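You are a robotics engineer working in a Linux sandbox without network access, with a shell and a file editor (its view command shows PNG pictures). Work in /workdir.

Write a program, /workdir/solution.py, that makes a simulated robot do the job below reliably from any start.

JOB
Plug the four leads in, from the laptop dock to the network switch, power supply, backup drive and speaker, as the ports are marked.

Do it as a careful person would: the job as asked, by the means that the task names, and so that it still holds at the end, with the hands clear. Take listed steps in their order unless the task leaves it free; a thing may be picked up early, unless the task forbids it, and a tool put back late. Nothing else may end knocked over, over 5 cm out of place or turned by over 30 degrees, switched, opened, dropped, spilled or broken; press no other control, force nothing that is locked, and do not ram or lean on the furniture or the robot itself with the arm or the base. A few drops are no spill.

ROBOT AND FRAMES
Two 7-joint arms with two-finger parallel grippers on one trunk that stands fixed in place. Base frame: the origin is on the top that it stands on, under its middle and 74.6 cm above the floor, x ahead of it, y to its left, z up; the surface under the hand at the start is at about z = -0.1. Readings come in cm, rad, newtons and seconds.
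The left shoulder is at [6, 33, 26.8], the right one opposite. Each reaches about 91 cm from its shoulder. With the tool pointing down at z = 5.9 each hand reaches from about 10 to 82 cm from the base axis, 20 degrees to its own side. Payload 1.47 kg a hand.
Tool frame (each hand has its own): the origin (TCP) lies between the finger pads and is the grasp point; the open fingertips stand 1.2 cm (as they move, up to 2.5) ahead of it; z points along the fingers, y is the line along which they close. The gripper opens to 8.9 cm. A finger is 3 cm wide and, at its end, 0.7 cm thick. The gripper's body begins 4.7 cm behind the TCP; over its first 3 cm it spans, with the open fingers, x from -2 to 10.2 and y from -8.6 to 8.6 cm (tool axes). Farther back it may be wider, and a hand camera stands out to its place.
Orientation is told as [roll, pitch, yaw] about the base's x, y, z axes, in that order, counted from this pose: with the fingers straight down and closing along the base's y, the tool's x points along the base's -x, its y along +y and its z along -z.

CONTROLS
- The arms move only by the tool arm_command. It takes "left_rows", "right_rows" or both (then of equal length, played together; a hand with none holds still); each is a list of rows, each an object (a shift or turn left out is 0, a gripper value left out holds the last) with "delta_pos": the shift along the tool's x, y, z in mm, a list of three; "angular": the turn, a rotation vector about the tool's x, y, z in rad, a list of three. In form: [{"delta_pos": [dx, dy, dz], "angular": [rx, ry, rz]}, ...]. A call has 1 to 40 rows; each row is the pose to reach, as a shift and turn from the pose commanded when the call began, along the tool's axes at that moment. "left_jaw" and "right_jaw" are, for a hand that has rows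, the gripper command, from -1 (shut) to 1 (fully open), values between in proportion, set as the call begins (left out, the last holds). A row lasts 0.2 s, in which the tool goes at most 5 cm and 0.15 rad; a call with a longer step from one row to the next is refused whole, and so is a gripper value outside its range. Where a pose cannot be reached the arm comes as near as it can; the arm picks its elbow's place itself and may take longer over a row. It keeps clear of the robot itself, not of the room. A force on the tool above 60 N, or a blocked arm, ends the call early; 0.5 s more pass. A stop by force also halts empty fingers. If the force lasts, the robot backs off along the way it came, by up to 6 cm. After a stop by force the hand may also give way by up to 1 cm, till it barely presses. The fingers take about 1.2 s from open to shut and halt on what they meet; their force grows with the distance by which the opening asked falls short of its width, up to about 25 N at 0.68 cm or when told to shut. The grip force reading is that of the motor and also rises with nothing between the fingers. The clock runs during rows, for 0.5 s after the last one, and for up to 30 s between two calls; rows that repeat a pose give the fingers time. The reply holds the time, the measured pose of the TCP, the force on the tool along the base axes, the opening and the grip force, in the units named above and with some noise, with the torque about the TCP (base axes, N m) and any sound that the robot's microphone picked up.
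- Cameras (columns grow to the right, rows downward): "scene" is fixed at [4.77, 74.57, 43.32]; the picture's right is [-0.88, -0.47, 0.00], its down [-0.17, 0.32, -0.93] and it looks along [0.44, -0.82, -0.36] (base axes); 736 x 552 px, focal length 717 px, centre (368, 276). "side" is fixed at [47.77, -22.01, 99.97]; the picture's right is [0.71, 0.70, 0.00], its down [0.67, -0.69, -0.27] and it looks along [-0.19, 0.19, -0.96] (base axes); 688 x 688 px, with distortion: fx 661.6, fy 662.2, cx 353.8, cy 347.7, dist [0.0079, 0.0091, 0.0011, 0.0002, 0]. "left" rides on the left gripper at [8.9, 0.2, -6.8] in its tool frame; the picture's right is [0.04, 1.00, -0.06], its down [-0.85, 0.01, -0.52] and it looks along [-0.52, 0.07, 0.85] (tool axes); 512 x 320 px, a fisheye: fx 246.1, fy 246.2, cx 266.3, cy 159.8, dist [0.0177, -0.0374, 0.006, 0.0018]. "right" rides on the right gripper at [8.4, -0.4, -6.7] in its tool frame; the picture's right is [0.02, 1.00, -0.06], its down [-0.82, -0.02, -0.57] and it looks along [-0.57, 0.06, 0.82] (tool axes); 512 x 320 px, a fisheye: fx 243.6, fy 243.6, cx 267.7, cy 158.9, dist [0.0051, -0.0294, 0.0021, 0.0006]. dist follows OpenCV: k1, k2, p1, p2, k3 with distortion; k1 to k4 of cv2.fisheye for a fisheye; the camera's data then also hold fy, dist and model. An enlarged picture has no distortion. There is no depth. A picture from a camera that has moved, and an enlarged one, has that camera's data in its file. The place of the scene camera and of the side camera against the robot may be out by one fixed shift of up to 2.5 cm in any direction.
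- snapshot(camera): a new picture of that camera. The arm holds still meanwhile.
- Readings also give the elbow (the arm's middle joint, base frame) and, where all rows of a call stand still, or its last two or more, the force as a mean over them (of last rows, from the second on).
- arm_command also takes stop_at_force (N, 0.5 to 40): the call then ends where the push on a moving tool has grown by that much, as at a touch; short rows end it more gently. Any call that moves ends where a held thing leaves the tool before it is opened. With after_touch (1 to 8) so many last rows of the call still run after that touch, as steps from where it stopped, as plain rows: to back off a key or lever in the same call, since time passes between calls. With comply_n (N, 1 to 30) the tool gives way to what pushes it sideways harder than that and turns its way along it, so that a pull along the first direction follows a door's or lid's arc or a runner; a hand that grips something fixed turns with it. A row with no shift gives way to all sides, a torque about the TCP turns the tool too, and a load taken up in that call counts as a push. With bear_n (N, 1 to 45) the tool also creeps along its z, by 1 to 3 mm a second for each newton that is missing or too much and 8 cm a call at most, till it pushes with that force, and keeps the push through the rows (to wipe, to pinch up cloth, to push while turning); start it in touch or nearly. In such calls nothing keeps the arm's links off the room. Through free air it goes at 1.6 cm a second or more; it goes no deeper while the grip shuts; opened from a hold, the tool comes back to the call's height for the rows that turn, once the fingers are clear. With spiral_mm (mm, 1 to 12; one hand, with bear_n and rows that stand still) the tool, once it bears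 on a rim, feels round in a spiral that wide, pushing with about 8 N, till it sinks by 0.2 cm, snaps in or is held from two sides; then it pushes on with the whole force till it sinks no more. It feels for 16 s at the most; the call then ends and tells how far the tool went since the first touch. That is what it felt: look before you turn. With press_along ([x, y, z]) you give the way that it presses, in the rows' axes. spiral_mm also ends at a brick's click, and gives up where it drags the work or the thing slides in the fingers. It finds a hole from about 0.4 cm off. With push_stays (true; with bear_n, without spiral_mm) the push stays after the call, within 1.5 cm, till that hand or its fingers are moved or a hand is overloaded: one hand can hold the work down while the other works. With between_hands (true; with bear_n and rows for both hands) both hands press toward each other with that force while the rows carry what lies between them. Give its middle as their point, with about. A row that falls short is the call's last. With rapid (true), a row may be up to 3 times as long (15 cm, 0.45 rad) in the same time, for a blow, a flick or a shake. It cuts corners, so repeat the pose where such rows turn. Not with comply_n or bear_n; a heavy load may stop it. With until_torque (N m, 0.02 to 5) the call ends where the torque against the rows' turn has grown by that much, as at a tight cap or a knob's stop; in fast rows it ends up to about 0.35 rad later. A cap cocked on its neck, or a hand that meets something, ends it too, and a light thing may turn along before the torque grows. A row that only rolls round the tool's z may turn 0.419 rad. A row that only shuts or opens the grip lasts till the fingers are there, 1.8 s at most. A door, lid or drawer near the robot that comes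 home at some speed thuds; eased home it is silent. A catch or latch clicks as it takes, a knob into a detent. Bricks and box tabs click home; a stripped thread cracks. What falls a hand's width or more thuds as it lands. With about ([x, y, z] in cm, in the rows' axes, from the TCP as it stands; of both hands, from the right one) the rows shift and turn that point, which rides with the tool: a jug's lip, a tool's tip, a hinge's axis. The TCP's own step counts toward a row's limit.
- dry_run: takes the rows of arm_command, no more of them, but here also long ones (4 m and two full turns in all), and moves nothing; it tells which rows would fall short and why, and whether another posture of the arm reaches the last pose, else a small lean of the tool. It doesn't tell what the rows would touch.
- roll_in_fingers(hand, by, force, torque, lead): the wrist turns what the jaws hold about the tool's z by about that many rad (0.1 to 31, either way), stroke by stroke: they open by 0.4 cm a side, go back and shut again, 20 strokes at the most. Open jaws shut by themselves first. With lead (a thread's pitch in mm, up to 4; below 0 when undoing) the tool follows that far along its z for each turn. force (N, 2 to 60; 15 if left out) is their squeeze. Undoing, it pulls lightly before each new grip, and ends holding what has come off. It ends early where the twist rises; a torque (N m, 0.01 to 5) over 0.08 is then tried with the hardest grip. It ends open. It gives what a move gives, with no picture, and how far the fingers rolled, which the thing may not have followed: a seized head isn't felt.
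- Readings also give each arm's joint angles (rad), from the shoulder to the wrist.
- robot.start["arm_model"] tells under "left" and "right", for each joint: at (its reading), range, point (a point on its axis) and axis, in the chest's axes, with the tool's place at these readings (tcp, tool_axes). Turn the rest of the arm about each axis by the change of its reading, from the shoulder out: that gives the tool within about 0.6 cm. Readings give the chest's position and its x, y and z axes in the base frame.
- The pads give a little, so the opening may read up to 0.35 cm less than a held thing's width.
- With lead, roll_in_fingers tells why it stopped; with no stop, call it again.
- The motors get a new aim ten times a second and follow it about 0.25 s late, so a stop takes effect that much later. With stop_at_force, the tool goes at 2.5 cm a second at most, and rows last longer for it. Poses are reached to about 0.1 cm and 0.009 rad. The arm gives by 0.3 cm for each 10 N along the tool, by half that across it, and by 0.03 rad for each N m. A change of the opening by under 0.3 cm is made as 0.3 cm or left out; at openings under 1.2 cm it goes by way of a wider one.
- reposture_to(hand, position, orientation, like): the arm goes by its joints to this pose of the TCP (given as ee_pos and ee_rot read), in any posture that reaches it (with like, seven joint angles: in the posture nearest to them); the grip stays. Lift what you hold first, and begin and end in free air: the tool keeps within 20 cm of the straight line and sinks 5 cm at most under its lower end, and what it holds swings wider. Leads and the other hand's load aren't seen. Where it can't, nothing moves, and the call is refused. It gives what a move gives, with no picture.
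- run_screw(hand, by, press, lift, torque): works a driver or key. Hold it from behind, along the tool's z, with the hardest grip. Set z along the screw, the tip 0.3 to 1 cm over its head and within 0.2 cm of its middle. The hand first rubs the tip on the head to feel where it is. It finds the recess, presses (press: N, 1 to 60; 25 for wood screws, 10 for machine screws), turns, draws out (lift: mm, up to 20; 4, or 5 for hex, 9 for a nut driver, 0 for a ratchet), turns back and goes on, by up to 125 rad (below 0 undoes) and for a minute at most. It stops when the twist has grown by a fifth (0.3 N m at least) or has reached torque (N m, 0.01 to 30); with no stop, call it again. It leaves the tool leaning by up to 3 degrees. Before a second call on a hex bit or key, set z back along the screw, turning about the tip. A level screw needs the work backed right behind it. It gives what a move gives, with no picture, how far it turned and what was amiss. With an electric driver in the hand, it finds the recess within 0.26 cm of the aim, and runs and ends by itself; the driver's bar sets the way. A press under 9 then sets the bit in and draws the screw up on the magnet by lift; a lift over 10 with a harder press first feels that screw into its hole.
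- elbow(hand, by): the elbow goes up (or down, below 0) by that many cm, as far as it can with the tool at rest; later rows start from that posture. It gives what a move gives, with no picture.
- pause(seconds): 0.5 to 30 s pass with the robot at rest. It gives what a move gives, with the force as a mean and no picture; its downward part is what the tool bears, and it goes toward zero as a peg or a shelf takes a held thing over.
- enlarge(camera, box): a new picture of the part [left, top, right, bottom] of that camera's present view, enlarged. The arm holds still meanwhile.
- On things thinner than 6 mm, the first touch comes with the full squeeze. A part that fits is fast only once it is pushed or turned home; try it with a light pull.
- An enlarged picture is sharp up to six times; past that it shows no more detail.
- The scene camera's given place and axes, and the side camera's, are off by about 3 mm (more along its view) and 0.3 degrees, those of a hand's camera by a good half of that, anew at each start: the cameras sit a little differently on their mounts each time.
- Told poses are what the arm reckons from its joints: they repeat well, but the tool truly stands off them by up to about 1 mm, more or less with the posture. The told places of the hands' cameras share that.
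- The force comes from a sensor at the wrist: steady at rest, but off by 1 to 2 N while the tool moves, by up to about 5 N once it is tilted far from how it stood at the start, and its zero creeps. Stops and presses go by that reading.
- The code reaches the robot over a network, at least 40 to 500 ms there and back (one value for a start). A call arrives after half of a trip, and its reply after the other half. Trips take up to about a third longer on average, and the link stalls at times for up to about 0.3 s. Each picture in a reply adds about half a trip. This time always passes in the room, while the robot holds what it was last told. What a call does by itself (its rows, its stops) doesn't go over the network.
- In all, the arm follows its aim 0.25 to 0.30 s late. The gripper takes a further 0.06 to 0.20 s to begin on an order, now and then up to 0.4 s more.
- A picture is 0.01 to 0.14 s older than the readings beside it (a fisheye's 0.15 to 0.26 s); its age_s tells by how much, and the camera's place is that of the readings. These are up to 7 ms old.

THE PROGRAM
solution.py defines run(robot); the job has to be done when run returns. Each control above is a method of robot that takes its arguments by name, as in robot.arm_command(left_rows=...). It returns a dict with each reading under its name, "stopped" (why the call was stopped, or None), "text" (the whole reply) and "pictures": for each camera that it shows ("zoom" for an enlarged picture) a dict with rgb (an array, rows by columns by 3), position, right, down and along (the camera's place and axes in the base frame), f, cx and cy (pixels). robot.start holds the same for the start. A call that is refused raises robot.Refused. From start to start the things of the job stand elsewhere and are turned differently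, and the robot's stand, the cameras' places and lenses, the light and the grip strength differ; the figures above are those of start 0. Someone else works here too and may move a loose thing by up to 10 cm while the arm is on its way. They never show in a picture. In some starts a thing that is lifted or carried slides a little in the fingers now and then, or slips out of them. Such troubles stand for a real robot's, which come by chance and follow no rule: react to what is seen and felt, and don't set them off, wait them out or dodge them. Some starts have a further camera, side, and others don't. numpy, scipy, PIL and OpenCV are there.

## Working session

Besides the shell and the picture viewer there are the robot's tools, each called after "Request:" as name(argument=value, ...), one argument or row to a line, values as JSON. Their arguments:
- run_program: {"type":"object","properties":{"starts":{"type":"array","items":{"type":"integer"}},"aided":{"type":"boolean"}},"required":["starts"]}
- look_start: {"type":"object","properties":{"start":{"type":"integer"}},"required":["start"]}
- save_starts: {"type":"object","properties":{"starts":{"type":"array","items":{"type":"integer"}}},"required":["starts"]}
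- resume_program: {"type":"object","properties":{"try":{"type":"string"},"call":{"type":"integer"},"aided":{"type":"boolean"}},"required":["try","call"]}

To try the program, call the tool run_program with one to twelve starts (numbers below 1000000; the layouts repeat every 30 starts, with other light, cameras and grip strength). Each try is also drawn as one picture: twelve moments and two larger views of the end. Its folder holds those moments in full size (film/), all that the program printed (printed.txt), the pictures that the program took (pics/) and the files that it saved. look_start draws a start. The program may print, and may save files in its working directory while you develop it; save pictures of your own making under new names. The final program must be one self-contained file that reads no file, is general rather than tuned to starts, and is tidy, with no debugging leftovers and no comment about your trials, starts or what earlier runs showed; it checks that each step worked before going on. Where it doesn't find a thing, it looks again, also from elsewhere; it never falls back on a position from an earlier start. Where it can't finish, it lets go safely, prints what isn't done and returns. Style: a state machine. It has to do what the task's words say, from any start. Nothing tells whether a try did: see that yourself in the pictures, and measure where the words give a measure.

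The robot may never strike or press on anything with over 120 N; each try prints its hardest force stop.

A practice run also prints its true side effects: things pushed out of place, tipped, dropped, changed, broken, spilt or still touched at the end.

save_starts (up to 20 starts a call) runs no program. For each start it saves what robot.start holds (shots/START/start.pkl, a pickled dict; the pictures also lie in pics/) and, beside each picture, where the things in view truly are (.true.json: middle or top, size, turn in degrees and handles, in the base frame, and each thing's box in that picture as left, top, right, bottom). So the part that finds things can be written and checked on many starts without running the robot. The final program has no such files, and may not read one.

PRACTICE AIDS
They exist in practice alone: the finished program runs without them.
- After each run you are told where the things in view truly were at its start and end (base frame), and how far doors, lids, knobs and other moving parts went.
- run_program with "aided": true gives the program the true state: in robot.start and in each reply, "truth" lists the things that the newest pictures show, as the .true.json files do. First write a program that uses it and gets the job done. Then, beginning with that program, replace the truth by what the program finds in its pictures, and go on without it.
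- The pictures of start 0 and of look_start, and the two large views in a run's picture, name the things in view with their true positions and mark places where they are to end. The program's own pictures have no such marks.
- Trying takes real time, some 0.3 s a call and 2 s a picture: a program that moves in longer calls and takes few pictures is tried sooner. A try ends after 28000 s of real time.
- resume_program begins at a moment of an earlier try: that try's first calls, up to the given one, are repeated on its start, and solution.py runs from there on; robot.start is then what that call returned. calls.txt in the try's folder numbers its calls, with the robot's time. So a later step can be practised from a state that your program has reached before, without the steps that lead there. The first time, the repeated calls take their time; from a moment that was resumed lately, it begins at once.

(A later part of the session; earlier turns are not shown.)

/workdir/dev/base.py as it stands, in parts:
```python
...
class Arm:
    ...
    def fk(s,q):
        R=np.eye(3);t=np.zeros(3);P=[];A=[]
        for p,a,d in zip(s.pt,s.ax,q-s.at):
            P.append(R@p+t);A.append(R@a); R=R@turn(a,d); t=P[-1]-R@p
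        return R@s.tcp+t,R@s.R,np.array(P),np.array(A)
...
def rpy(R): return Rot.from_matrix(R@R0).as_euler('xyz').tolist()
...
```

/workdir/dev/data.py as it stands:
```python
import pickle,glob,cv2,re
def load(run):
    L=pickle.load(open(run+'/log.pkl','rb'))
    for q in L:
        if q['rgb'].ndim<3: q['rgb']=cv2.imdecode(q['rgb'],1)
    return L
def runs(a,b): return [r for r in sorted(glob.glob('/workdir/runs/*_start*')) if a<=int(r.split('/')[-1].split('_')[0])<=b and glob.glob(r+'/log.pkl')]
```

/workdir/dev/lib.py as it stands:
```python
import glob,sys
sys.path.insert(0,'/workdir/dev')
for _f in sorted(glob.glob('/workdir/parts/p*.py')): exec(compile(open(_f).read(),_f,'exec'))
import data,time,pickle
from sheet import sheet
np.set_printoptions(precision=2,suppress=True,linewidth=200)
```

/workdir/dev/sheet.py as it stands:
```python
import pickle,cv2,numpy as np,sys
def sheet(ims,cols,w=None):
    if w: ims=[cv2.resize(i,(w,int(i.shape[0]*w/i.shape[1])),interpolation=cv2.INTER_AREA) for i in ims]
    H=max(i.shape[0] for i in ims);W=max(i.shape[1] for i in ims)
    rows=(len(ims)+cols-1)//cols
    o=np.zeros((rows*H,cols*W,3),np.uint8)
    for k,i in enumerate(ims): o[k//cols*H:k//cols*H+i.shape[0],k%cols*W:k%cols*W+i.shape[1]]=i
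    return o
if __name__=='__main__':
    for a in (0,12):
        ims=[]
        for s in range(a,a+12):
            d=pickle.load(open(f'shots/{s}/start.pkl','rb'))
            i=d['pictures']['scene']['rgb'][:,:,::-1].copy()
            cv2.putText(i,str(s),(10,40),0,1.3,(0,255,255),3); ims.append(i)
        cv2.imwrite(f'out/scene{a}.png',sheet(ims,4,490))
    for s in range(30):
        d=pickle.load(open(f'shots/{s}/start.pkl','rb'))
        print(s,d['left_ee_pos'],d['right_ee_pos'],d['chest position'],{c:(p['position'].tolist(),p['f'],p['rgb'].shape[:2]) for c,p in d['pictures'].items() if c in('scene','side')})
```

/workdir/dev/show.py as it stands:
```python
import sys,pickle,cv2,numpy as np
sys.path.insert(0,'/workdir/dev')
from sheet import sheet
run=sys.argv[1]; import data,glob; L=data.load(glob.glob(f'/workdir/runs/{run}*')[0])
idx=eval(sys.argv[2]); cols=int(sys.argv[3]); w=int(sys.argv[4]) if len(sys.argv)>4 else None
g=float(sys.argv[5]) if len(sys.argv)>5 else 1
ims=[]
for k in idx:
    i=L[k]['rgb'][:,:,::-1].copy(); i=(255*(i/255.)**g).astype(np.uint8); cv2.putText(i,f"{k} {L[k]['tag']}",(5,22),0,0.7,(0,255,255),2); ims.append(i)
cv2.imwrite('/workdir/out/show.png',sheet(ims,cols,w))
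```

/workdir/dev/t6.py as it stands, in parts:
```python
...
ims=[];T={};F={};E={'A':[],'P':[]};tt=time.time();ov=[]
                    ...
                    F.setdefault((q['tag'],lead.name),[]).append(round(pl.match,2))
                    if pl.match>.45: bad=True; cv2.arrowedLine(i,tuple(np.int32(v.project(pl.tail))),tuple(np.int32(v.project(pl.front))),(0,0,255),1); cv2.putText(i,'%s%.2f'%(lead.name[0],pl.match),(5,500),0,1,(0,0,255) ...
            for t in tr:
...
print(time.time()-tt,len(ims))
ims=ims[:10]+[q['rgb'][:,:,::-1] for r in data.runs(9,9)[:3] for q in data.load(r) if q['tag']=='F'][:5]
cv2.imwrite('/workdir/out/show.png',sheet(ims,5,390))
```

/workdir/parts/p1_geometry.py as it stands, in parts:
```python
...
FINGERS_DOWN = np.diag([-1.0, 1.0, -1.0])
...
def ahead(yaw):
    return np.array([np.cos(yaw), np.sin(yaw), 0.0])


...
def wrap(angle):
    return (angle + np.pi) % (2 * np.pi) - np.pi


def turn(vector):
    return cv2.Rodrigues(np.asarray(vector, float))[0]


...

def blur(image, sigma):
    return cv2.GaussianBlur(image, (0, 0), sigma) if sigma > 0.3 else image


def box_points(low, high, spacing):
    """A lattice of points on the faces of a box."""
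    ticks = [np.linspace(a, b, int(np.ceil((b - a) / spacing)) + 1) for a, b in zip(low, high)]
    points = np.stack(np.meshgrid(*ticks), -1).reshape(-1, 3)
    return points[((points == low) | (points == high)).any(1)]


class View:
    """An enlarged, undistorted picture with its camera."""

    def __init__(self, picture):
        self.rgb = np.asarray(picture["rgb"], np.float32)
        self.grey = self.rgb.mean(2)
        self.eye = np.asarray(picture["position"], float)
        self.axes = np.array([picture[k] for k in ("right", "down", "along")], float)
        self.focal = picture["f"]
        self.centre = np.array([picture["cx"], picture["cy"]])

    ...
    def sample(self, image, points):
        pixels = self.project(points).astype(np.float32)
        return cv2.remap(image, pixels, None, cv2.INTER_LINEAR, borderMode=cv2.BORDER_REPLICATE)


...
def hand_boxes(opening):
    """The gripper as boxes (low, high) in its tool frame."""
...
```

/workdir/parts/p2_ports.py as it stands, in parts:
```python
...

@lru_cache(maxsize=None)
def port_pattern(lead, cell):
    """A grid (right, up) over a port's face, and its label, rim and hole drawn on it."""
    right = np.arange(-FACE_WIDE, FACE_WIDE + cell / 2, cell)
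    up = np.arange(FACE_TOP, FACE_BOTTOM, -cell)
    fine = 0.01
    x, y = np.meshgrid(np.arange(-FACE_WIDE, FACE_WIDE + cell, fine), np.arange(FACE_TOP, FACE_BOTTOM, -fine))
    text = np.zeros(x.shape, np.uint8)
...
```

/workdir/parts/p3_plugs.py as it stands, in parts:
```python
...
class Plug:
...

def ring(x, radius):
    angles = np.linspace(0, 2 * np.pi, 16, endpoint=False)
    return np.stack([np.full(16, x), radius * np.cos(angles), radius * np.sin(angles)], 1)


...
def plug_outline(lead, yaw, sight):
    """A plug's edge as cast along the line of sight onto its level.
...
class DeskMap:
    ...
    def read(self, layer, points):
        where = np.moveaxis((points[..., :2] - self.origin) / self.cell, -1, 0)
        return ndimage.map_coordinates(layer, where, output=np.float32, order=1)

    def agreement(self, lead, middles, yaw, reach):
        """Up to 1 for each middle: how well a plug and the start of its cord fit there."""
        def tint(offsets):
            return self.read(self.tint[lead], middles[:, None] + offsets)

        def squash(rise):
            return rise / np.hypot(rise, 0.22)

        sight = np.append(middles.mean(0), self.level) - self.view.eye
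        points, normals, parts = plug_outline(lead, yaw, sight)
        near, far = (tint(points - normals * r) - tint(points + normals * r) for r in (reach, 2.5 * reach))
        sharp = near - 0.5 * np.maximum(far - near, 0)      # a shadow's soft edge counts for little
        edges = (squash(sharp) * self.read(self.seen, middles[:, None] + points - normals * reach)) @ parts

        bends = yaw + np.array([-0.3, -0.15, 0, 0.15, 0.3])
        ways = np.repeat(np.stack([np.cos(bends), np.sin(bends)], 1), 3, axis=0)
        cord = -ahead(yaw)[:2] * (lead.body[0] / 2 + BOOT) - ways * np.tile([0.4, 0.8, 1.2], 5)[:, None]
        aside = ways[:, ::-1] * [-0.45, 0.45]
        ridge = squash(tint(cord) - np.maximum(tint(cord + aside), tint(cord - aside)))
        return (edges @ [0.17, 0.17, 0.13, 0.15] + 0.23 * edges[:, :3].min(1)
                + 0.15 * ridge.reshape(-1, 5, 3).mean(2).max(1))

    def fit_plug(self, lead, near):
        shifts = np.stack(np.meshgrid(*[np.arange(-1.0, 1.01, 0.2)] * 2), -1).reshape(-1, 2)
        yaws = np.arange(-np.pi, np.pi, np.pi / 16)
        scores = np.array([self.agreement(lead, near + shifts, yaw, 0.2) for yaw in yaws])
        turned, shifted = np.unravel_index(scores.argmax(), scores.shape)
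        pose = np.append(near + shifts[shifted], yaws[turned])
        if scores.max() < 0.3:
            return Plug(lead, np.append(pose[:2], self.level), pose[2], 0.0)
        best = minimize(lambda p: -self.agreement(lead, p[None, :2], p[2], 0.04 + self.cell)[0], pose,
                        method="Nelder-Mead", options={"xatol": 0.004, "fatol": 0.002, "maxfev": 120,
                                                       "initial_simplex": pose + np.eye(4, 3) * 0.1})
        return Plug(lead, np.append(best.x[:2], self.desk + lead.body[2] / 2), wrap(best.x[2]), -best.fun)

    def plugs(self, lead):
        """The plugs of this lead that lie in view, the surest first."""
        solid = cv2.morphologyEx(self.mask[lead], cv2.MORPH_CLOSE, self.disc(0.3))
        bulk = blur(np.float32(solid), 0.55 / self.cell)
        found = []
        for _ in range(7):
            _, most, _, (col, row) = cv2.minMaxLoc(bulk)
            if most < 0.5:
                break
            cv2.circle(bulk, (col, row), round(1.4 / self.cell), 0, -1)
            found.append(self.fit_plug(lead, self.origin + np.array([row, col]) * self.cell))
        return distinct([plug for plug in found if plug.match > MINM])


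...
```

Request:
run_program(
  starts=[0],
  aided=true,
)

```text
start 0: the program ran to its end; ended at 84 s after 34 calls; force stops 0; side effects: none; picture: runs/010_start0/film.png
truly, at the start (base frame, cm): network lead middle [21.2, 10.4, 0.1]; network plug middle [36.7, -0.7, 0.5], turned -101.0 degrees; network plug middle [30.3, 26.1, 0.5], turned -94.0 degrees; power lead middle [31.8, 7.1, 0.1]; power plug middle [36.8, 5.3, 0.5], turned -30.0 degrees; power plug middle [39.8, 14.4, 0.5], turned -64.0 degrees; drive lead middle [39.8, -15.7, 0.1]; drive plug middle [48.6, -11.9, 0.4], turned -109.0 degrees; drive plug middle [44.2, -17.6, 0.4], turned -44.0 degrees; sound lead middle [33.9, -28.4, 0.1]; sound plug middle [32.0, -7.1, 0.5], turned -36.0 degrees; sound plug middle [49.1, -29.4, 0.5], turned -17.0 degrees
truly, at the end (base frame, cm): network lead middle [21.2, 10.4, 0.1]; network plug middle [36.7, -0.7, 0.5], turned -101.0 degrees; network plug middle [30.3, 26.1, 0.5], turned -94.0 degrees; power lead middle [31.8, 7.1, 0.1]; power plug middle [36.8, 5.3, 0.5], turned -30.0 degrees; power plug middle [39.8, 14.4, 0.5], turned -64.0 degrees; drive lead middle [39.8, -15.7, 0.1]; drive plug middle [48.6, -11.9, 0.4], turned -109.0 degrees; drive plug middle [44.2, -17.6, 0.4], turned -44.0 degrees; sound lead middle [33.9, -28.4, 0.1]; sound plug middle [32.0, -7.1, 0.5], turned -36.0 degrees; sound plug middle [49.1, -29.4, 0.5], turned -17.0 degrees
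.4, 2.7, 2.1, -0.6, -0.1] [8.0, 55.0, 46.0] 76 
(0, 0) l [32.99, 42.04, 6.03] [1.7, -0.5, -1.7, 2.5, 2.3, -0.8, 0.6] [13.0, 48.0, 51.0] 79 
(0.5, 0) l [19.98, 25.98, 6.04] [1.3, -0.3, -0.7, 2.8, 2.8, -0.6, 1.4] [8.0, 38.0, 56.0] 81 
(0, 0) l [30.02, 30.13, 27.05] [1.4, -0.6, -0.9, 2.2, 2.7, -1.3, 0.8] [8.0, 47.0, 53.0] 84 
['stopped', 'text', '1.13 times; it has an f, cx and cy of its own', 'truth', 'pictures']
{'stopped': None, 'text': 'left hand would fall short: row 1 (row 1: joint 1, 6 at its end (1 is at the shoulder); short by 52.1 cm and 0.0 rad; no clear posture reaches the last pose from here)', 'left hand would fall short': 'row 1 (row 1: joint 1, 6 at its end (1 is at the shoulder); short by 52.1 cm and 0.0 rad; no clear posture reaches the last pose from here)', 'truth': [{'name': 'network lead', 'centre': [21.2, 10.4, 0.1], 'corners': [[34.4, -0.3, 0.5], [28.0, 26.2, 0.5], [16.5, 21.8, 0.1], [21.5, -1.7, 0.1]], 'top_z': 0.5}, {'name': 'network plug', 'centre': [36.7, -0.7, 0.5], 'size': [1.5, 1.3, 5.0], 'yaw': -101.0, 'tilt': 90, 'foot_top_z': [-0.1, 1.2]}, {'name': 'network plug', 'centre': [30.3, 26.1, 0.5], 'size': [1.5, 1.3, 5.0], 'yaw': -94.0, 'tilt': 90, 'foot_top_z': [-0.1, 1.2]}, {'name': 'power lead', 'centre': [31.8, 7.1, 0.1], 'corners': [[37.8, 13.5, 0.4], [31.0, 11.4, 0.1], [29.0, 3.7, 0.1], [34.1, 1.5, 0.2]], 'top_z': 0.4}, {'name': 'power plug', 'centre': [36.8, 5.3, 0.5], 'size': [1.2, 1.2, 4.8], 'yaw': -30.0, 'tilt': 90, 'foot_top_z': [-0.2, 1.1]}, {'name': 'power plug', 'centre': [39.8, 14.4, 0.5], 'size': [1.2, 1.2, 4.8], 'yaw': -64.0, 'tilt': 90, 'foot_top_z': [-0.2, 1.1]}, {'name': 'drive lead', 'centre': [39.8, -15.7, 0.1], 'corners': [[46.5, -11.2, 0.3], [41.4, -10.4, 0.1], [36.6, -19.5, 0.1], [39.7, -21.7, 0.1]], 'top_z': 0.3}, {'name':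 'drive plug', 'centre': [48.6, -11.9, 0.4], 'size': [1.7, 1.0, 4.8], 'yaw': -109.0, 'tilt': 90, 'foot_top_z': [-0.1, 0.9]}, {'name': 'drive plug', 'centre': [44.2, -17.6, 0.4], 'size': [1.7, 1.0, 4.8], 'yaw': -44.0, 'tilt': 90, 'foot_top_z': [-0.1, 0.9]}, {'name': 'sound lead', 'centre': [33.9, -28.4, 0.1], 'corners': [[48.4, -31.6, 0.4], [30.6, -9.0, 0.4], [25.5, -14.5, 0.1], [39.0, -40.3, 0.1]], 'top_z': 0.4}, {'name': 'sound plug', 'centre': [32.0, -7.1, 0.5], 'size': [1.2, 1.2, 5.1], 'yaw': -36.0, 'tilt': 90, 'foot_top_z': [-0.2, 1.1]}, {'name': 'sound plug', 'centre': [49.1, -29.4, 0.5], 'size': [1.2, 1.2, 5.1], 'yaw': -17.0, 'tilt': 90, 'foot_top_z': [-0.2, 1.1]}], 'pictures': {}}
```

```bash
cd /workdir && head -26 runs/010_start0/printed.txt | cut -c1-170; python dev/show.py 010 "range(4)" 4 450 0.7
```

```text
rep r [30.0, -30.01, 26.95] [-1.2, -0.6, 0.9, 2.2, -2.7, -1.3, -0.5] [5.0, -19.0, 53.0] 4 
rep l [30.0, 30.05, 26.98] [1.3, -0.5, -0.8, 2.2, 2.8, -1.3, 0.7] [7.0, 44.0, 54.0] 9 
(0, -0.35) r [32.94, -19.06, 19.08] [-0.9, -0.9, 1.0, 2.5, -2.3, -1.0, -0.4] [-3.0, -14.0, 48.0] 13 
(0, 0) r [40.05, 8.13, 10.04] [-1.8, -1.2, 1.8, 1.2, -2.0, -1.5, 0.3] [16.0, -6.0, 35.0] 16 
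(1.5, 0) r [35.96, -10.06, 6.04] [-1.7, -0.7, 2.0, 2.1, -2.3, -0.9, -1.6] [13.0, -13.0, 47.0] 19 
(-1.5, 0) r [35.97, -10.0, 5.96] [-1.5, -1.2, 1.6, 2.1, -1.9, -1.3, 1.1] [9.0, -5.0, 37.0] 25 
(0, 0) r [34.07, -32.98, 5.96] [-2.0, -0.7, 1.6, 2.5, -2.1, -0.9, -1.1] [18.0, -17.0, 49.0] 28 
(0, -0.36) r [43.94, -33.04, 5.05] [-2.1, -0.5, 1.8, 2.6, -1.7, -0.5, -1.5] [17.0, -23.0, 53.0] 30 
(0, -0.36) r [32.0, -32.97, 4.92] [-0.3, -0.2, 0.0, 2.9, -2.4, -0.2, -1.0] [6.0, -33.0, 57.0] 32 
(1, -0.36) r [32.07, -32.99, 5.02] [0.7, 0.2, -1.3, 2.7, -2.0, -0.7, -2.6] [16.0, -32.0, 55.0] 35 
(-1, -0.36) r [31.95, -33.0, 4.97] [-1.4, -0.9, 1.4, 2.7, -2.1, -0.6, 0.1] [8.0, -11.0, 46.0] 39 
(0, 0) r [33.0, -41.98, 5.97] [-2.4, -0.4, 1.9, 2.4, -2.5, -0.7, -1.1] [19.0, -28.0, 53.0] 41 
(-0.5, 0) r [23.18, -29.83, 6.04] [-1.2, -0.5, 1.1, 2.8, -2.4, -0.7, -0.4] [6.0, -20.0, 53.0] 43 
(0, 0) r [30.02, -30.06, 27.05] [-0.6, -0.3, 0.6, 2.2, -2.9, -1.2, -0.2] [3.0, -27.0, 56.0] 46 
(0, -0.35) l [33.04, 19.04, 18.99] [1.4, -0.3, -0.5, 2.5, 2.6, -0.8, 1.2] [8.0, 38.0, 56.0] 50 
(0, 0) l [40.0, -7.99, 9.91] [0.7, 0.9, 0.3, 1.1, 2.9, -1.2, 1.0] [24.0, 14.0, 40.0] 53 
(1.5, 0) l [36.0, 10.01, 6.02] [0.3, 0.5, 0.5, 2.0, 2.8, -0.7, 2.4] [22.0, 26.0, 51.0] 56 
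(-1.5, 0) l [36.05, 10.03, 6.04] [-0.2, 0.8, 1.2, 2.1, 2.2, -1.0, -0.0] [28.0, 33.0, 46.0] 62 
(0, 0) l [33.79, 33.0, 5.93] [-0.9, 0.3, 1.1, 2.4, 2.7, -0.6, 0.5] [16.0, 39.0, 54.0] 66 
(0, -0.36) l [38.08, 32.93, 7.99] [-2.0, 0.1, 2.2, 2.6, 2.7, -0.3, 0.6] [10.0, 35.0, 56.0] 67 
(0, -0.36) l [31.96, 33.0, 4.96] [-2.7, 0.2, 3.1, 2.9, 2.1, -0.2, 1.4] [5.0, 34.0, 56.0] 69 
(1, -0.36) l [32.05, 32.97, 4.99] [-2.1, -0.1, 2.6, 2.7, 2.4, -0.5, 2.2] [12.0, 27.0, 55.0] 72 
(-1, -0.36) l [31.98, 33.02, 5.0] [1.4, -0.9, -1.4, 2.7, 2.1, -0.6, -0.1] [8.0, 55.0, 46.0] 76 
(0, 0) l [32.99, 42.04, 6.03] [1.7, -0.5, -1.7, 2.5, 2.3, -0.8, 0.6] [13.0, 48.0, 51.0] 79 
(0.5, 0) l [19.98, 25.98, 6.04] [1.3, -0.3, -0.7, 2.8, 2.8, -0.6, 1.4] [8.0, 38.0, 56.0] 81 
(0, 0) l [30.02, 30.13, 27.05] [1.4, -0.6, -0.9, 2.2, 2.7, -1.3, 0.8] [8.0, 47.0, 53.0] 84 
```

View /workdir/out/show.png

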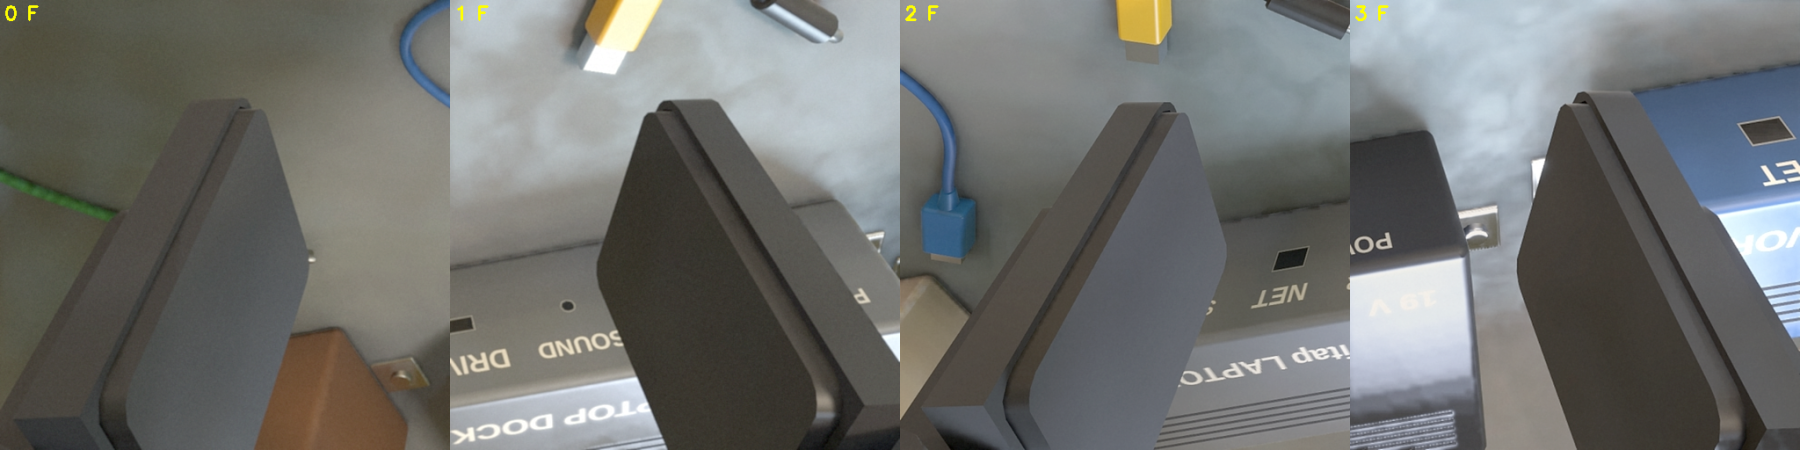

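```bash
cd /workdir && cat > dev/t8.py <<'E'
from lib import *
import base
L=data.load('/workdir/runs/010_start0')
# hand-picked pixels (450 scale): pad end edge, pad front edge, plate outer edge, plate end, backing outer edge
px={1:[((642-450,125),(601-450,250)),((603-450,300),(655-450,430)),((725-450,110),(785-450,203)),((675-450,100),(712-450,99))],
    0:[((270,125),(305,240)),((303,300),(262,430)),((188,108),(125,203)),((195,101),(240,99))],
    3:[((1560-1350,115),(1520-1350,245)),((1523-1350,300),(1570-1350,430)),((1638-1350,100),(1697-1350,200)),((1585-1350,93),(1625-1350,91))],
    2:[((1190-900,125),(1224-900,235)),((1219-900,285),(1160-900,430)),((1113-900,110),(1054-900,205)),((1122-900,103),(1165-900,102))]}
for k in range(4):
    v=View(L[k]); p,R=L[k]['tool']; e=(v.eye-p)@R; s=-1 if k%2==0 else 1
    o=[]
    for j,(ax,val) in enumerate(((1,4.45*s),(1,4.45*s),(0,1.55),(0,1.45))):
        d=((np.array(px[k][j])*512/450-v.centre)/v.focal)@v.axes[:2]+v.axes[2]; d=d@R
        o.append((e+d*((val-e[ax])/d[:,ax])[:,None]).ravel())
    print(k,e,*o)
E
cd dev; python t8.py
```

```text
0 [ 8.47 -0.47 -6.78] [ 1.09 -4.45  1.24 -0.94 -4.45  1.23] [-1.49 -4.45  0.71 -1.5  -4.45 -1.02] [ 1.55 -5.19  1.05  1.55 -5.29 -0.35] [ 1.45 -5.22  1.28  1.45 -4.73  1.3 ]
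1 [ 8.47 -0.48 -6.78] [ 1.19  4.45  1.2  -0.95  4.45  1.2 ] [-1.45  4.45  0.81 -1.51  4.45 -0.93] [ 1.55  5.24  1.01  1.55  5.21 -0.4 ] [1.45 4.82 1.32 1.45 5.26 1.32]
2 [ 8.83  0.22 -6.78] [ 0.89 -4.45  1.44 -1.35 -4.45  1.47] [-1.83 -4.45  0.97 -1.75 -4.45 -1.11] [ 1.55 -5.08  1.03  1.55 -5.06 -0.45] [ 1.45 -5.1   1.26  1.45 -4.58  1.28]
3 [ 8.82  0.23 -6.78] [ 1.52  4.45  0.84 -0.59  4.45  0.9 ] [-1.05  4.45  0.49 -1.02  4.45 -1.09] [ 1.55  5.38  1.04  1.55  5.39 -0.36] [1.45 4.89 1.26 1.45 5.36 1.29]
```

```bash
cd /workdir && python - <<'E'
s=open('parts/p3_plugs.py').read()
a=s.index("    def agreement"); b=s.index("    def plugs(self")
s=s[:a]+'''    def agreement(self, lead, middles, yaw, reach):
        """Up to 1 for each middle: how well a plug and the start of its cord fit there."""
        def tint(offsets):
            return self.read(self.tint[lead], middles[:, None] + offsets)

        sight = np.append(middles.mean(0), self.level) - self.view.eye
        points, normals, parts = plug_outline(lead, yaw, sight)
        rise = tint(points - normals * reach) - tint(points + normals * reach)
        if lead.is_black and reach < 0.1:       # only crispness tells its edge from a shadow's
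            slope = (tint(points - normals * 2.5 * reach) - tint(points + normals * 2.5 * reach)) / 2.5
            rise = K1 * abs(rise - slope) + K2 * rise
        edges = (squash(rise) * self.read(self.seen, middles[:, None] + points - normals * reach)) @ parts

        bends = yaw + np.array([-0.3, -0.15, 0, 0.15, 0.3])
        ways = np.repeat(np.stack([np.cos(bends), np.sin(bends)], 1), 3, axis=0)
        cord = -ahead(yaw)[:2] * (lead.body[0] / 2 + BOOT) - ways * np.tile([0.4, 0.8, 1.2], 5)[:, None]
        ridge = self.ridge(lead, middles[:, None] + cord, ways).reshape(-1, 5, 3).mean(2).max(1)
        signs = np.column_stack([edges, ridge])
        return (1 - K3) * signs.mean(1) + K3 * signs.min(1)

    def ridge(self, lead, points, ways):
        """Up to 1 where the lead's cord runs through the points along these ways."""
        aside = ways[..., ::-1] * [-0.45, 0.45]
        on, left, right = (self.read(self.tint[lead], points + aside * side) for side in (0, 1, -1))
        return squash(on - np.maximum(left, right)) * self.read(self.seen, points)

    def fit_plug(self, lead, near):
        def best_of(middle, yaws, span, reach):
            shifts = np.stack(np.meshgrid(*[np.arange(-span, span + 0.01, reach)] * 2), -1).reshape(-1, 2)
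            scores = np.array([self.agreement(lead, middle + shifts, yaw, reach) for yaw in yaws])
            turned, shifted = np.unravel_index(scores.argmax(), scores.shape)
            return np.append(middle + shifts[shifted], yaws[turned]), scores.max()

        pose, match = best_of(near, np.arange(-np.pi, np.pi, np.pi / 16), 1.0, 0.2)
        if match > 0.25:
            reach = K4 * self.cell
            pose, _ = best_of(pose[:2], pose[2] + np.linspace(-0.24, 0.24, 9), 0.45, reach)
            best = minimize(lambda p: -self.agreement(lead, p[None, :2], p[2], reach)[0], pose,
                            method="Nelder-Mead", options={"xatol": 0.004, "fatol": 0.002, "maxfev": 80,
                                                           "initial_simplex": pose + np.eye(4, 3) * 0.05})
            pose, match = best.x, -best.fun
        return Plug(lead, np.append(pose[:2], self.desk + lead.body[2] / 2), wrap(pose[2]), match)

'''+s[b:]
s=s.replace("def ring(","def squash(rise):\n    return rise / np.hypot(rise, 0.22)\n\n\ndef ring(")
s+="K1,K2,K3,K4=2.5,0.3,0.2,1.4\n"
open('parts/p3_plugs.py','w').write(s)
s=open('dev/t6.py').read()
s=s.replace("ims=ims[:10]+[q['rgb'][:,:,::-1] for r in data.runs(9,9)[:3] for q in data.load(r) if q['tag']=='F'][:5]","ims=ims[:15]").replace("pl.match>.45","pl.match>.55")
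open('dev/t6.py','w').write(s)
E
cd dev; python t6.py
```

```text
('A', 'drive') 47 [0.64 0.81 0.84 0.86 0.87 0.87 0.87 0.87] false [0.54 0.42]
('A', 'network') 39 [0.65 0.74 0.8  0.81 0.88 0.9  0.9  0.9 ] false [0.86 0.72 0.53 0.53 0.46 0.39]
('A', 'power') 40 [0.   0.7  0.72 0.76 0.78 0.8  0.81 0.81] false [0.71 0.69 0.69 0.69 0.69 0.69]
('A', 'sound') 44 [0.7  0.73 0.74 0.76 0.76 0.77 0.77 0.78] false [0.49]
('P', 'drive') 16 [0.82 0.84 0.87 0.89 0.89 0.9  0.9  0.91] false []
('P', 'network') 16 [0.   0.   0.   0.67 0.69 0.76 0.89 0.9 ] false [0.55 0.54 0.52 0.5  0.5  0.47]
('P', 'power') 19 [0.61 0.62 0.67 0.8  0.83 0.85 0.85 0.87] false [0.77 0.75 0.72 0.65 0.65 0.63]
('P', 'sound') 17 [0.78 0.81 0.82 0.82 0.83 0.83 0.83 0.84] false []
A [-0.04  0.06 -0.  ] [0.18 0.16 0.02] [0.53 0.49 0.08]
P [ 0.02  0.04 -0.  ] [0.16 0.09 0.02] [0.61 0.26 0.11]
102.62375712394714 47
```

View /workdir/out/show.png

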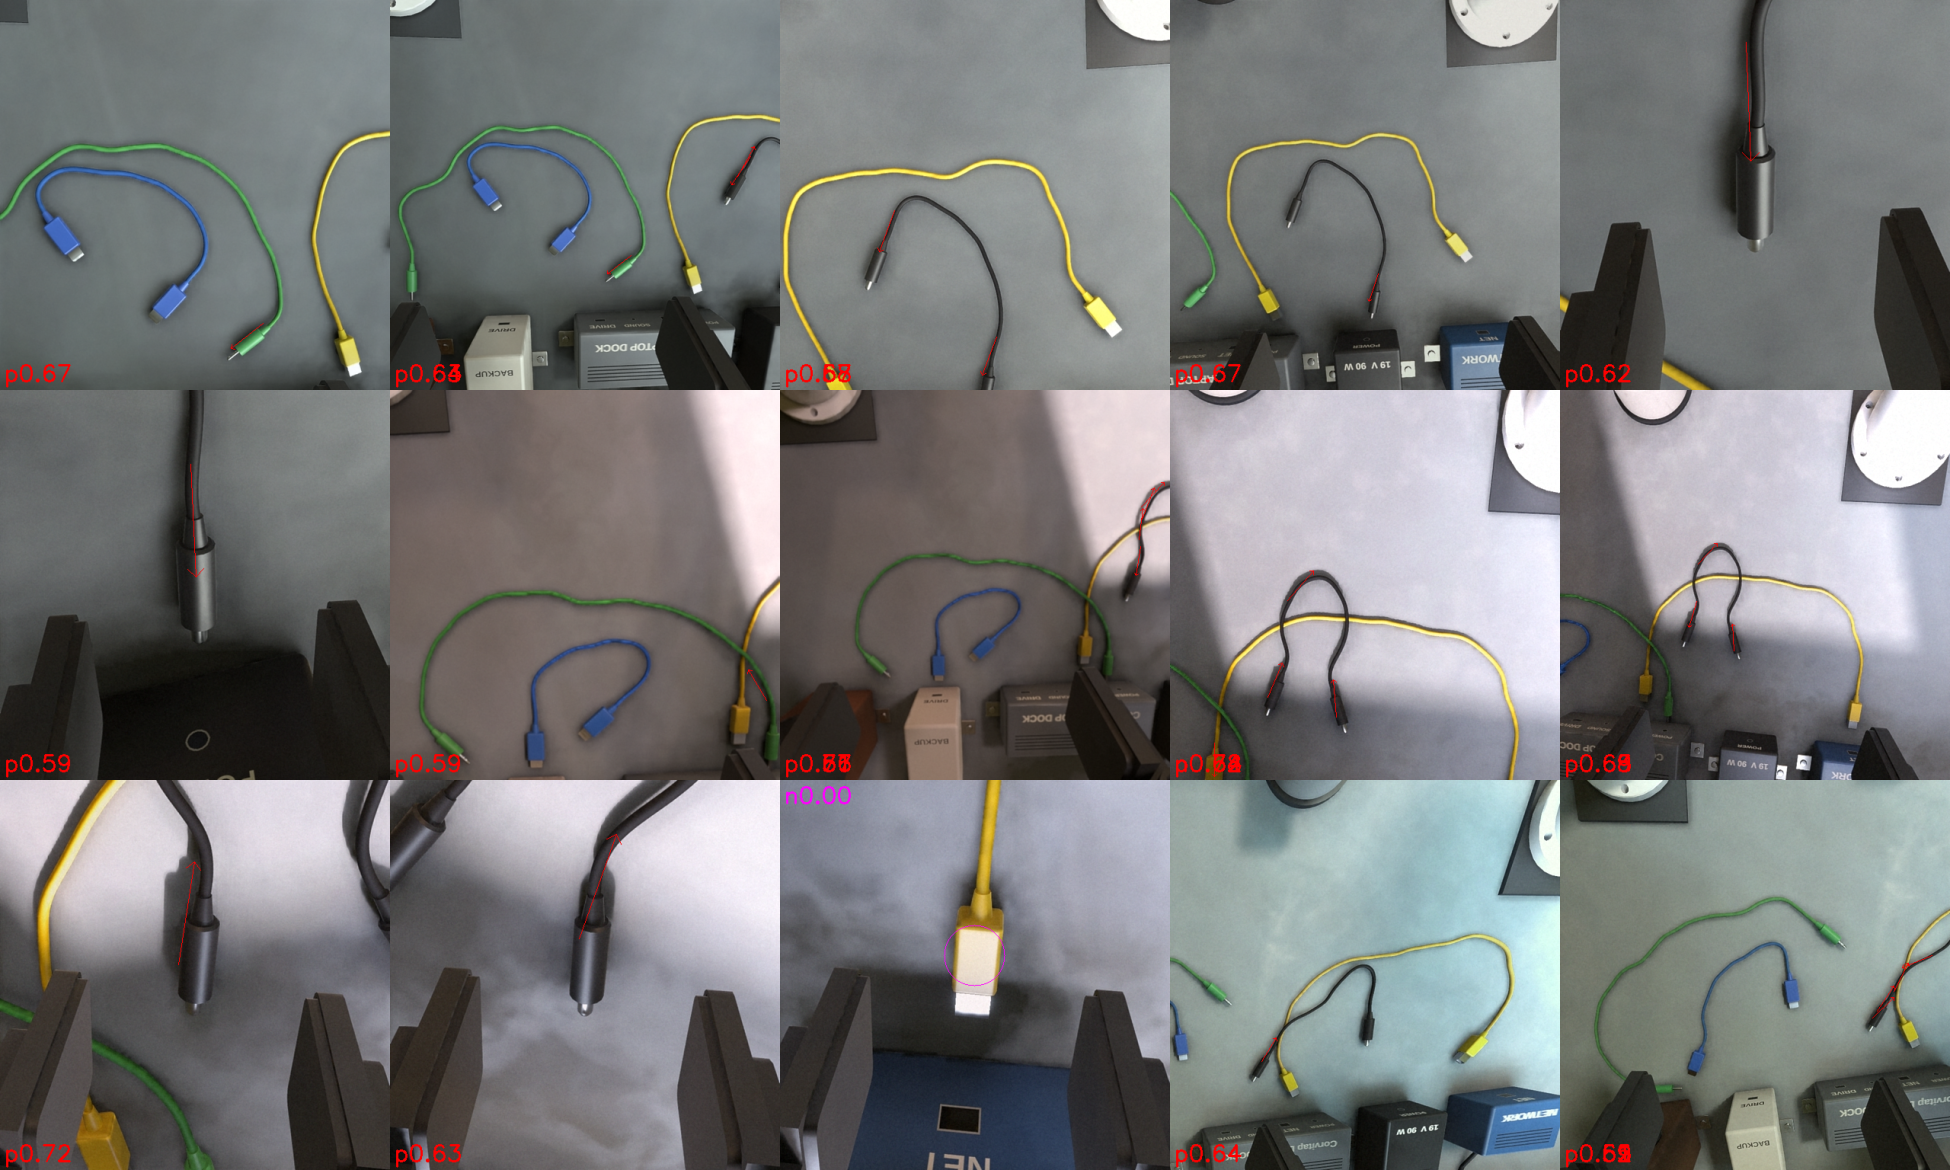

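```bash
cd /workdir && python - <<'E'
s=open('parts/p1_geometry.py').read()
a=s.index("def turn(vector)"); b=s.index("def blur")
s=s[:a]+'''def unit(vector):
    return vector / np.linalg.norm(vector)


def level_distance(a, b):
    return np.linalg.norm(np.asarray(a)[..., :2] - np.asarray(b)[..., :2], axis=-1)


def make_pose(position, yaw, lean=0.0):
    """x, y, z, roll, pitch and yaw of a tool that faces yaw with its wrist leant back."""
    return np.array([*position, 0.0, -lean, yaw])


def shifted(pose, shift):
    return pose + np.append(shift, [0, 0, 0])


def tool_axes(pose):
    """Columns: the tool's x, y and z."""
    return Rotation.from_euler("xyz", pose[3:]).as_matrix() @ FINGERS_DOWN


def from_tool(pose, points):
    return pose[:3] + np.asarray(points) @ tool_axes(pose).T


def to_tool(pose, points):
    return (points - pose[:3]) @ tool_axes(pose)


def pose_putting(tool_point, place, yaw, lean):
    """The pose that brings this point of the tool to that place."""
    return make_pose(place - from_tool(make_pose(np.zeros(3), yaw, lean), tool_point), yaw, lean)


'''+s[b:]
s=s.replace('''    def __init__(self, picture):''','''    def __init__(self, picture, correction=0.0):''').replace('np.asarray(picture["position"], float)','np.asarray(picture["position"], float) + correction')
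s+='''

@lru_cache(maxsize=None)
def hand_points(opening):
    return np.vstack([box_points(np.array(low), np.array(high), 0.8 if high[2] > -4.5 else 1.6)
                      for low, high in hand_boxes(opening)])
'''
open('parts/p1_geometry.py','w').write(s)
E
cat > parts/p4_hand.py <<'E'
# ------------------------------------------------------------------ the hands

# Straight edges of a fully open finger, in the tool frame.
FINGER_EDGES = np.array([
    [(1.1, 4.45, 1.22), (-1.0, 4.45, 1.22)],        # the pad's end
    [(-1.5, 4.45, 0.7), (-1.5, 4.45, -1.0)],        # the pad's front
    [(1.55, 5.22, 1.0), (1.55, 5.22, -0.3)],        # the back of the plate behind it
    [(1.45, 4.85, 1.3), (1.45, 5.15, 1.3)],         # that plate's end
])


def camera_error(views, pose):
    """How far a hand's camera sits off its told place, from its views of the two fingers."""
    offsets = np.arange(-0.66, 0.67, 0.02)
    errors = np.stack(np.meshgrid(offsets, offsets, offsets), -1).reshape(-1, 3)
    across = np.arange(-1.0, 1.0, 0.01)
    score = -0.5 * (errors ** 2).sum(1)
    for view, side in zip(views, (-1, 1)):
        for first, last in from_tool(pose, FINGER_EDGES * [1, side, 1]):
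            normal = unit(np.cross(first - view.eye, last - view.eye))
            strip = view.sample(np.sqrt(view.rgb), np.linspace(first, last, 40) + across[:, None, None] * normal)
            step = np.linalg.norm(np.gradient(blur(strip, 1.6), axis=0), axis=2)
            score += np.interp(errors @ -(normal @ tool_axes(pose)), across, (step / (step + 0.3)).mean(1))
    return errors[score.argmax()]
E
cat > dev/t8.py <<'E'
from lib import *
import base
L=data.load('/workdir/runs/010_start0')
for k in(0,2):
    p,R=L[k]['tool']; pose=np.r_[p,base.rpy(R)]; t=time.time(); e=camera_error([View(L[k]),View(L[k+1])],pose); print(e,time.time()-t)
class Fish(View):
    def __init__(s,p): View.__init__(s,p); s.p=p
    def project(s,X): return base.project(s.p,X)
def resid(views,pose,e):
    o=[]
    for view,side in zip(views,(-1,1)):
        for ed,ax in zip(FINGER_EDGES,(2,0,1,2)):
            d=np.arange(-.12,.121,.005); pts=(np.linspace(*ed,40)+d[:,None,None]*np.eye(3)[ax])*[1,side,1]-e
            st=np.linalg.norm(np.gradient(blur(view.sample(np.sqrt(view.rgb),from_tool(pose,pts)),3),axis=0),axis=2).mean(1); o.append(d[st.argmax()])
    return np.array(o)
for k in(0,2):
    p,R=L[k]['tool']; pose=np.r_[p,base.rpy(R)]; V=[View(L[k]),View(L[k+1])]; print(resid(V,pose,camera_error(V,pose)))
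E=[];Rr=[]
for s in range(30):
    st=pickle.load(open(f'/workdir/shots/{s}/start.pkl','rb'))
    for h in('left','right'):
        v=Fish(st['pictures'][h]); pose=np.r_[st[h+'_ee_pos'],st[h+'_ee_rot']]; E.append(camera_error([v,v],pose)); Rr.append(resid([v,v],pose,E[-1]))
E=np.array(E); print(E[:2],E.mean(0),E.std(0),abs(E).max(0),np.median(Rr,0),np.std(Rr,0),sep='\n')
E
cd dev; python t8.py
```

```text
[-0.02  0.    0.  ] 0.05269598960876465
[-0.02 -0.16  0.06] 0.041825294494628906
[-0.    0.05 -0.01 -0.01 -0.    0.07 -0.01  0.01]
[ 0.01  0.08 -0.01  0.02  0.03  0.08 -0.01  0.  ]
[[-0.04 -0.14  0.  ]
 [-0.06  0.02 -0.02]]
[-0.04  0.    0.16]
[0.15 0.13 0.19]
[0.44 0.34 0.66]
[ 0.02  0.07 -0.01  0.01 -0.01  0.08 -0.03 -0.  ]
[0.02 0.02 0.01 0.04 0.03 0.01 0.01 0.02]
```

```bash
cd /workdir && sed -i 's/4.45, 1.22)/4.45, 1.09)/g; s/(-1.5, 4.45, 0.7), (-1.5, 4.45, -1.0)/(-1.43, 4.45, 0.6), (-1.43, 4.45, -1.1)/; s/(1.55, 5.22, 1.0), (1.55, 5.22, -0.3)/(1.55, 5.21, 0.85), (1.55, 5.21, -0.45)/; s/, 1.3)/, 1.17)/g' parts/p4_hand.py && cd dev && sed -i 's/print(E\[:2\],E.mean(0)/print(np.sort(E[:,2])[[0,1,2,30,-3,-2,-1]],E[:2],E.mean(0)/' t8.py && python t8.py
```

```text
[-0.02  0.   -0.12] 0.05168890953063965
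[-0.02 -0.16 -0.08] 0.039072275161743164
[ 0.01 -0.02 -0.   -0.    0.01  0.    0.    0.02]
[ 0.    0.01  0.    0.01  0.02  0.01  0.   -0.01]
[-0.42 -0.32 -0.24  0.04  0.36  0.36  0.52]
[[-0.04 -0.14 -0.12]
 [-0.04  0.02 -0.16]]
[-0.03  0.01  0.03]
[0.15 0.13 0.19]
[0.44 0.34 0.52]
[ 0.01  0.01  0.    0.02 -0.01  0.03 -0.01 -0.  ]
[0.02 0.03 0.01 0.03 0.03 0.03 0.01 0.03]
```

```bash
cd /workdir && cat > dev/t7.py <<'E'
from base import *
np.set_printoptions(precision=1,suppress=True,linewidth=200)
st=pickle.load(open('/workdir/shots/0/start.pkl','rb'))
for h,q1 in(('left',[1.3, -0.5, -0.8, 2.2, 2.8, -1.3, 0.7]),('right',[-1.2, -0.6, 0.9, 2.2, -2.7, -1.3, -0.5])):
    A=Arm(st,h); print(np.array([A.fk(q)[0] for q in np.linspace(A.at,q1,9)]).T)
S=[pickle.load(open(f'/workdir/shots/{s}/start.pkl','rb')) for s in range(30)]
for k in('left_ee_pos','right_ee_pos','left_joint angles','right_joint angles'):
    a=np.array([s[k] for s in S]); print(k,a.min(0),a.max(0))
from sheet import sheet
cv2.imwrite('/workdir/out/show.png',sheet([(255*(S[s]['pictures'][h]['rgb'][::-1,::-1,::-1]/255)**.7).astype(np.uint8) for s in(0,12,22) for h in('left','right')],2,640))
E
cd dev && python t7.py
```

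```text
[[37.3 40.1 45.3 51.8 56.9 57.7 52.8 42.6 30.2]
 [11.9  3.1  0.1  3.7 12.  21.2 27.9 30.2 29.1]
 [31.9 37.  44.6 50.2 50.6 45.2 36.7 29.7 28. ]]
[[ 36.3  47.3  53.2  54.7  54.   52.3  48.8  41.8  31.7]
 [-14.8 -19.  -21.3 -19.8 -16.  -13.6 -15.7 -22.3 -30. ]
 [ 32.2  39.   48.5  55.5  56.3  50.2  40.2  31.1  27.6]]
left_ee_pos [34.7  7.7 25.6] [44.2 50.1 37. ]
right_ee_pos [ 35.8 -25.8  25.4] [47.   3.2 35.7]
left_joint angles [-1.2 -0.7 -1.   1.9 -0.5  1.2 -2.7] [ 1.7 -0.2  0.6  2.3  0.2  1.5  2.5]
right_joint angles [ 0.5 -0.7 -1.2  1.6 -0.5  1.2 -2.6] [ 1.7  0.1  0.2  2.3  0.   1.5 -2.3]
```

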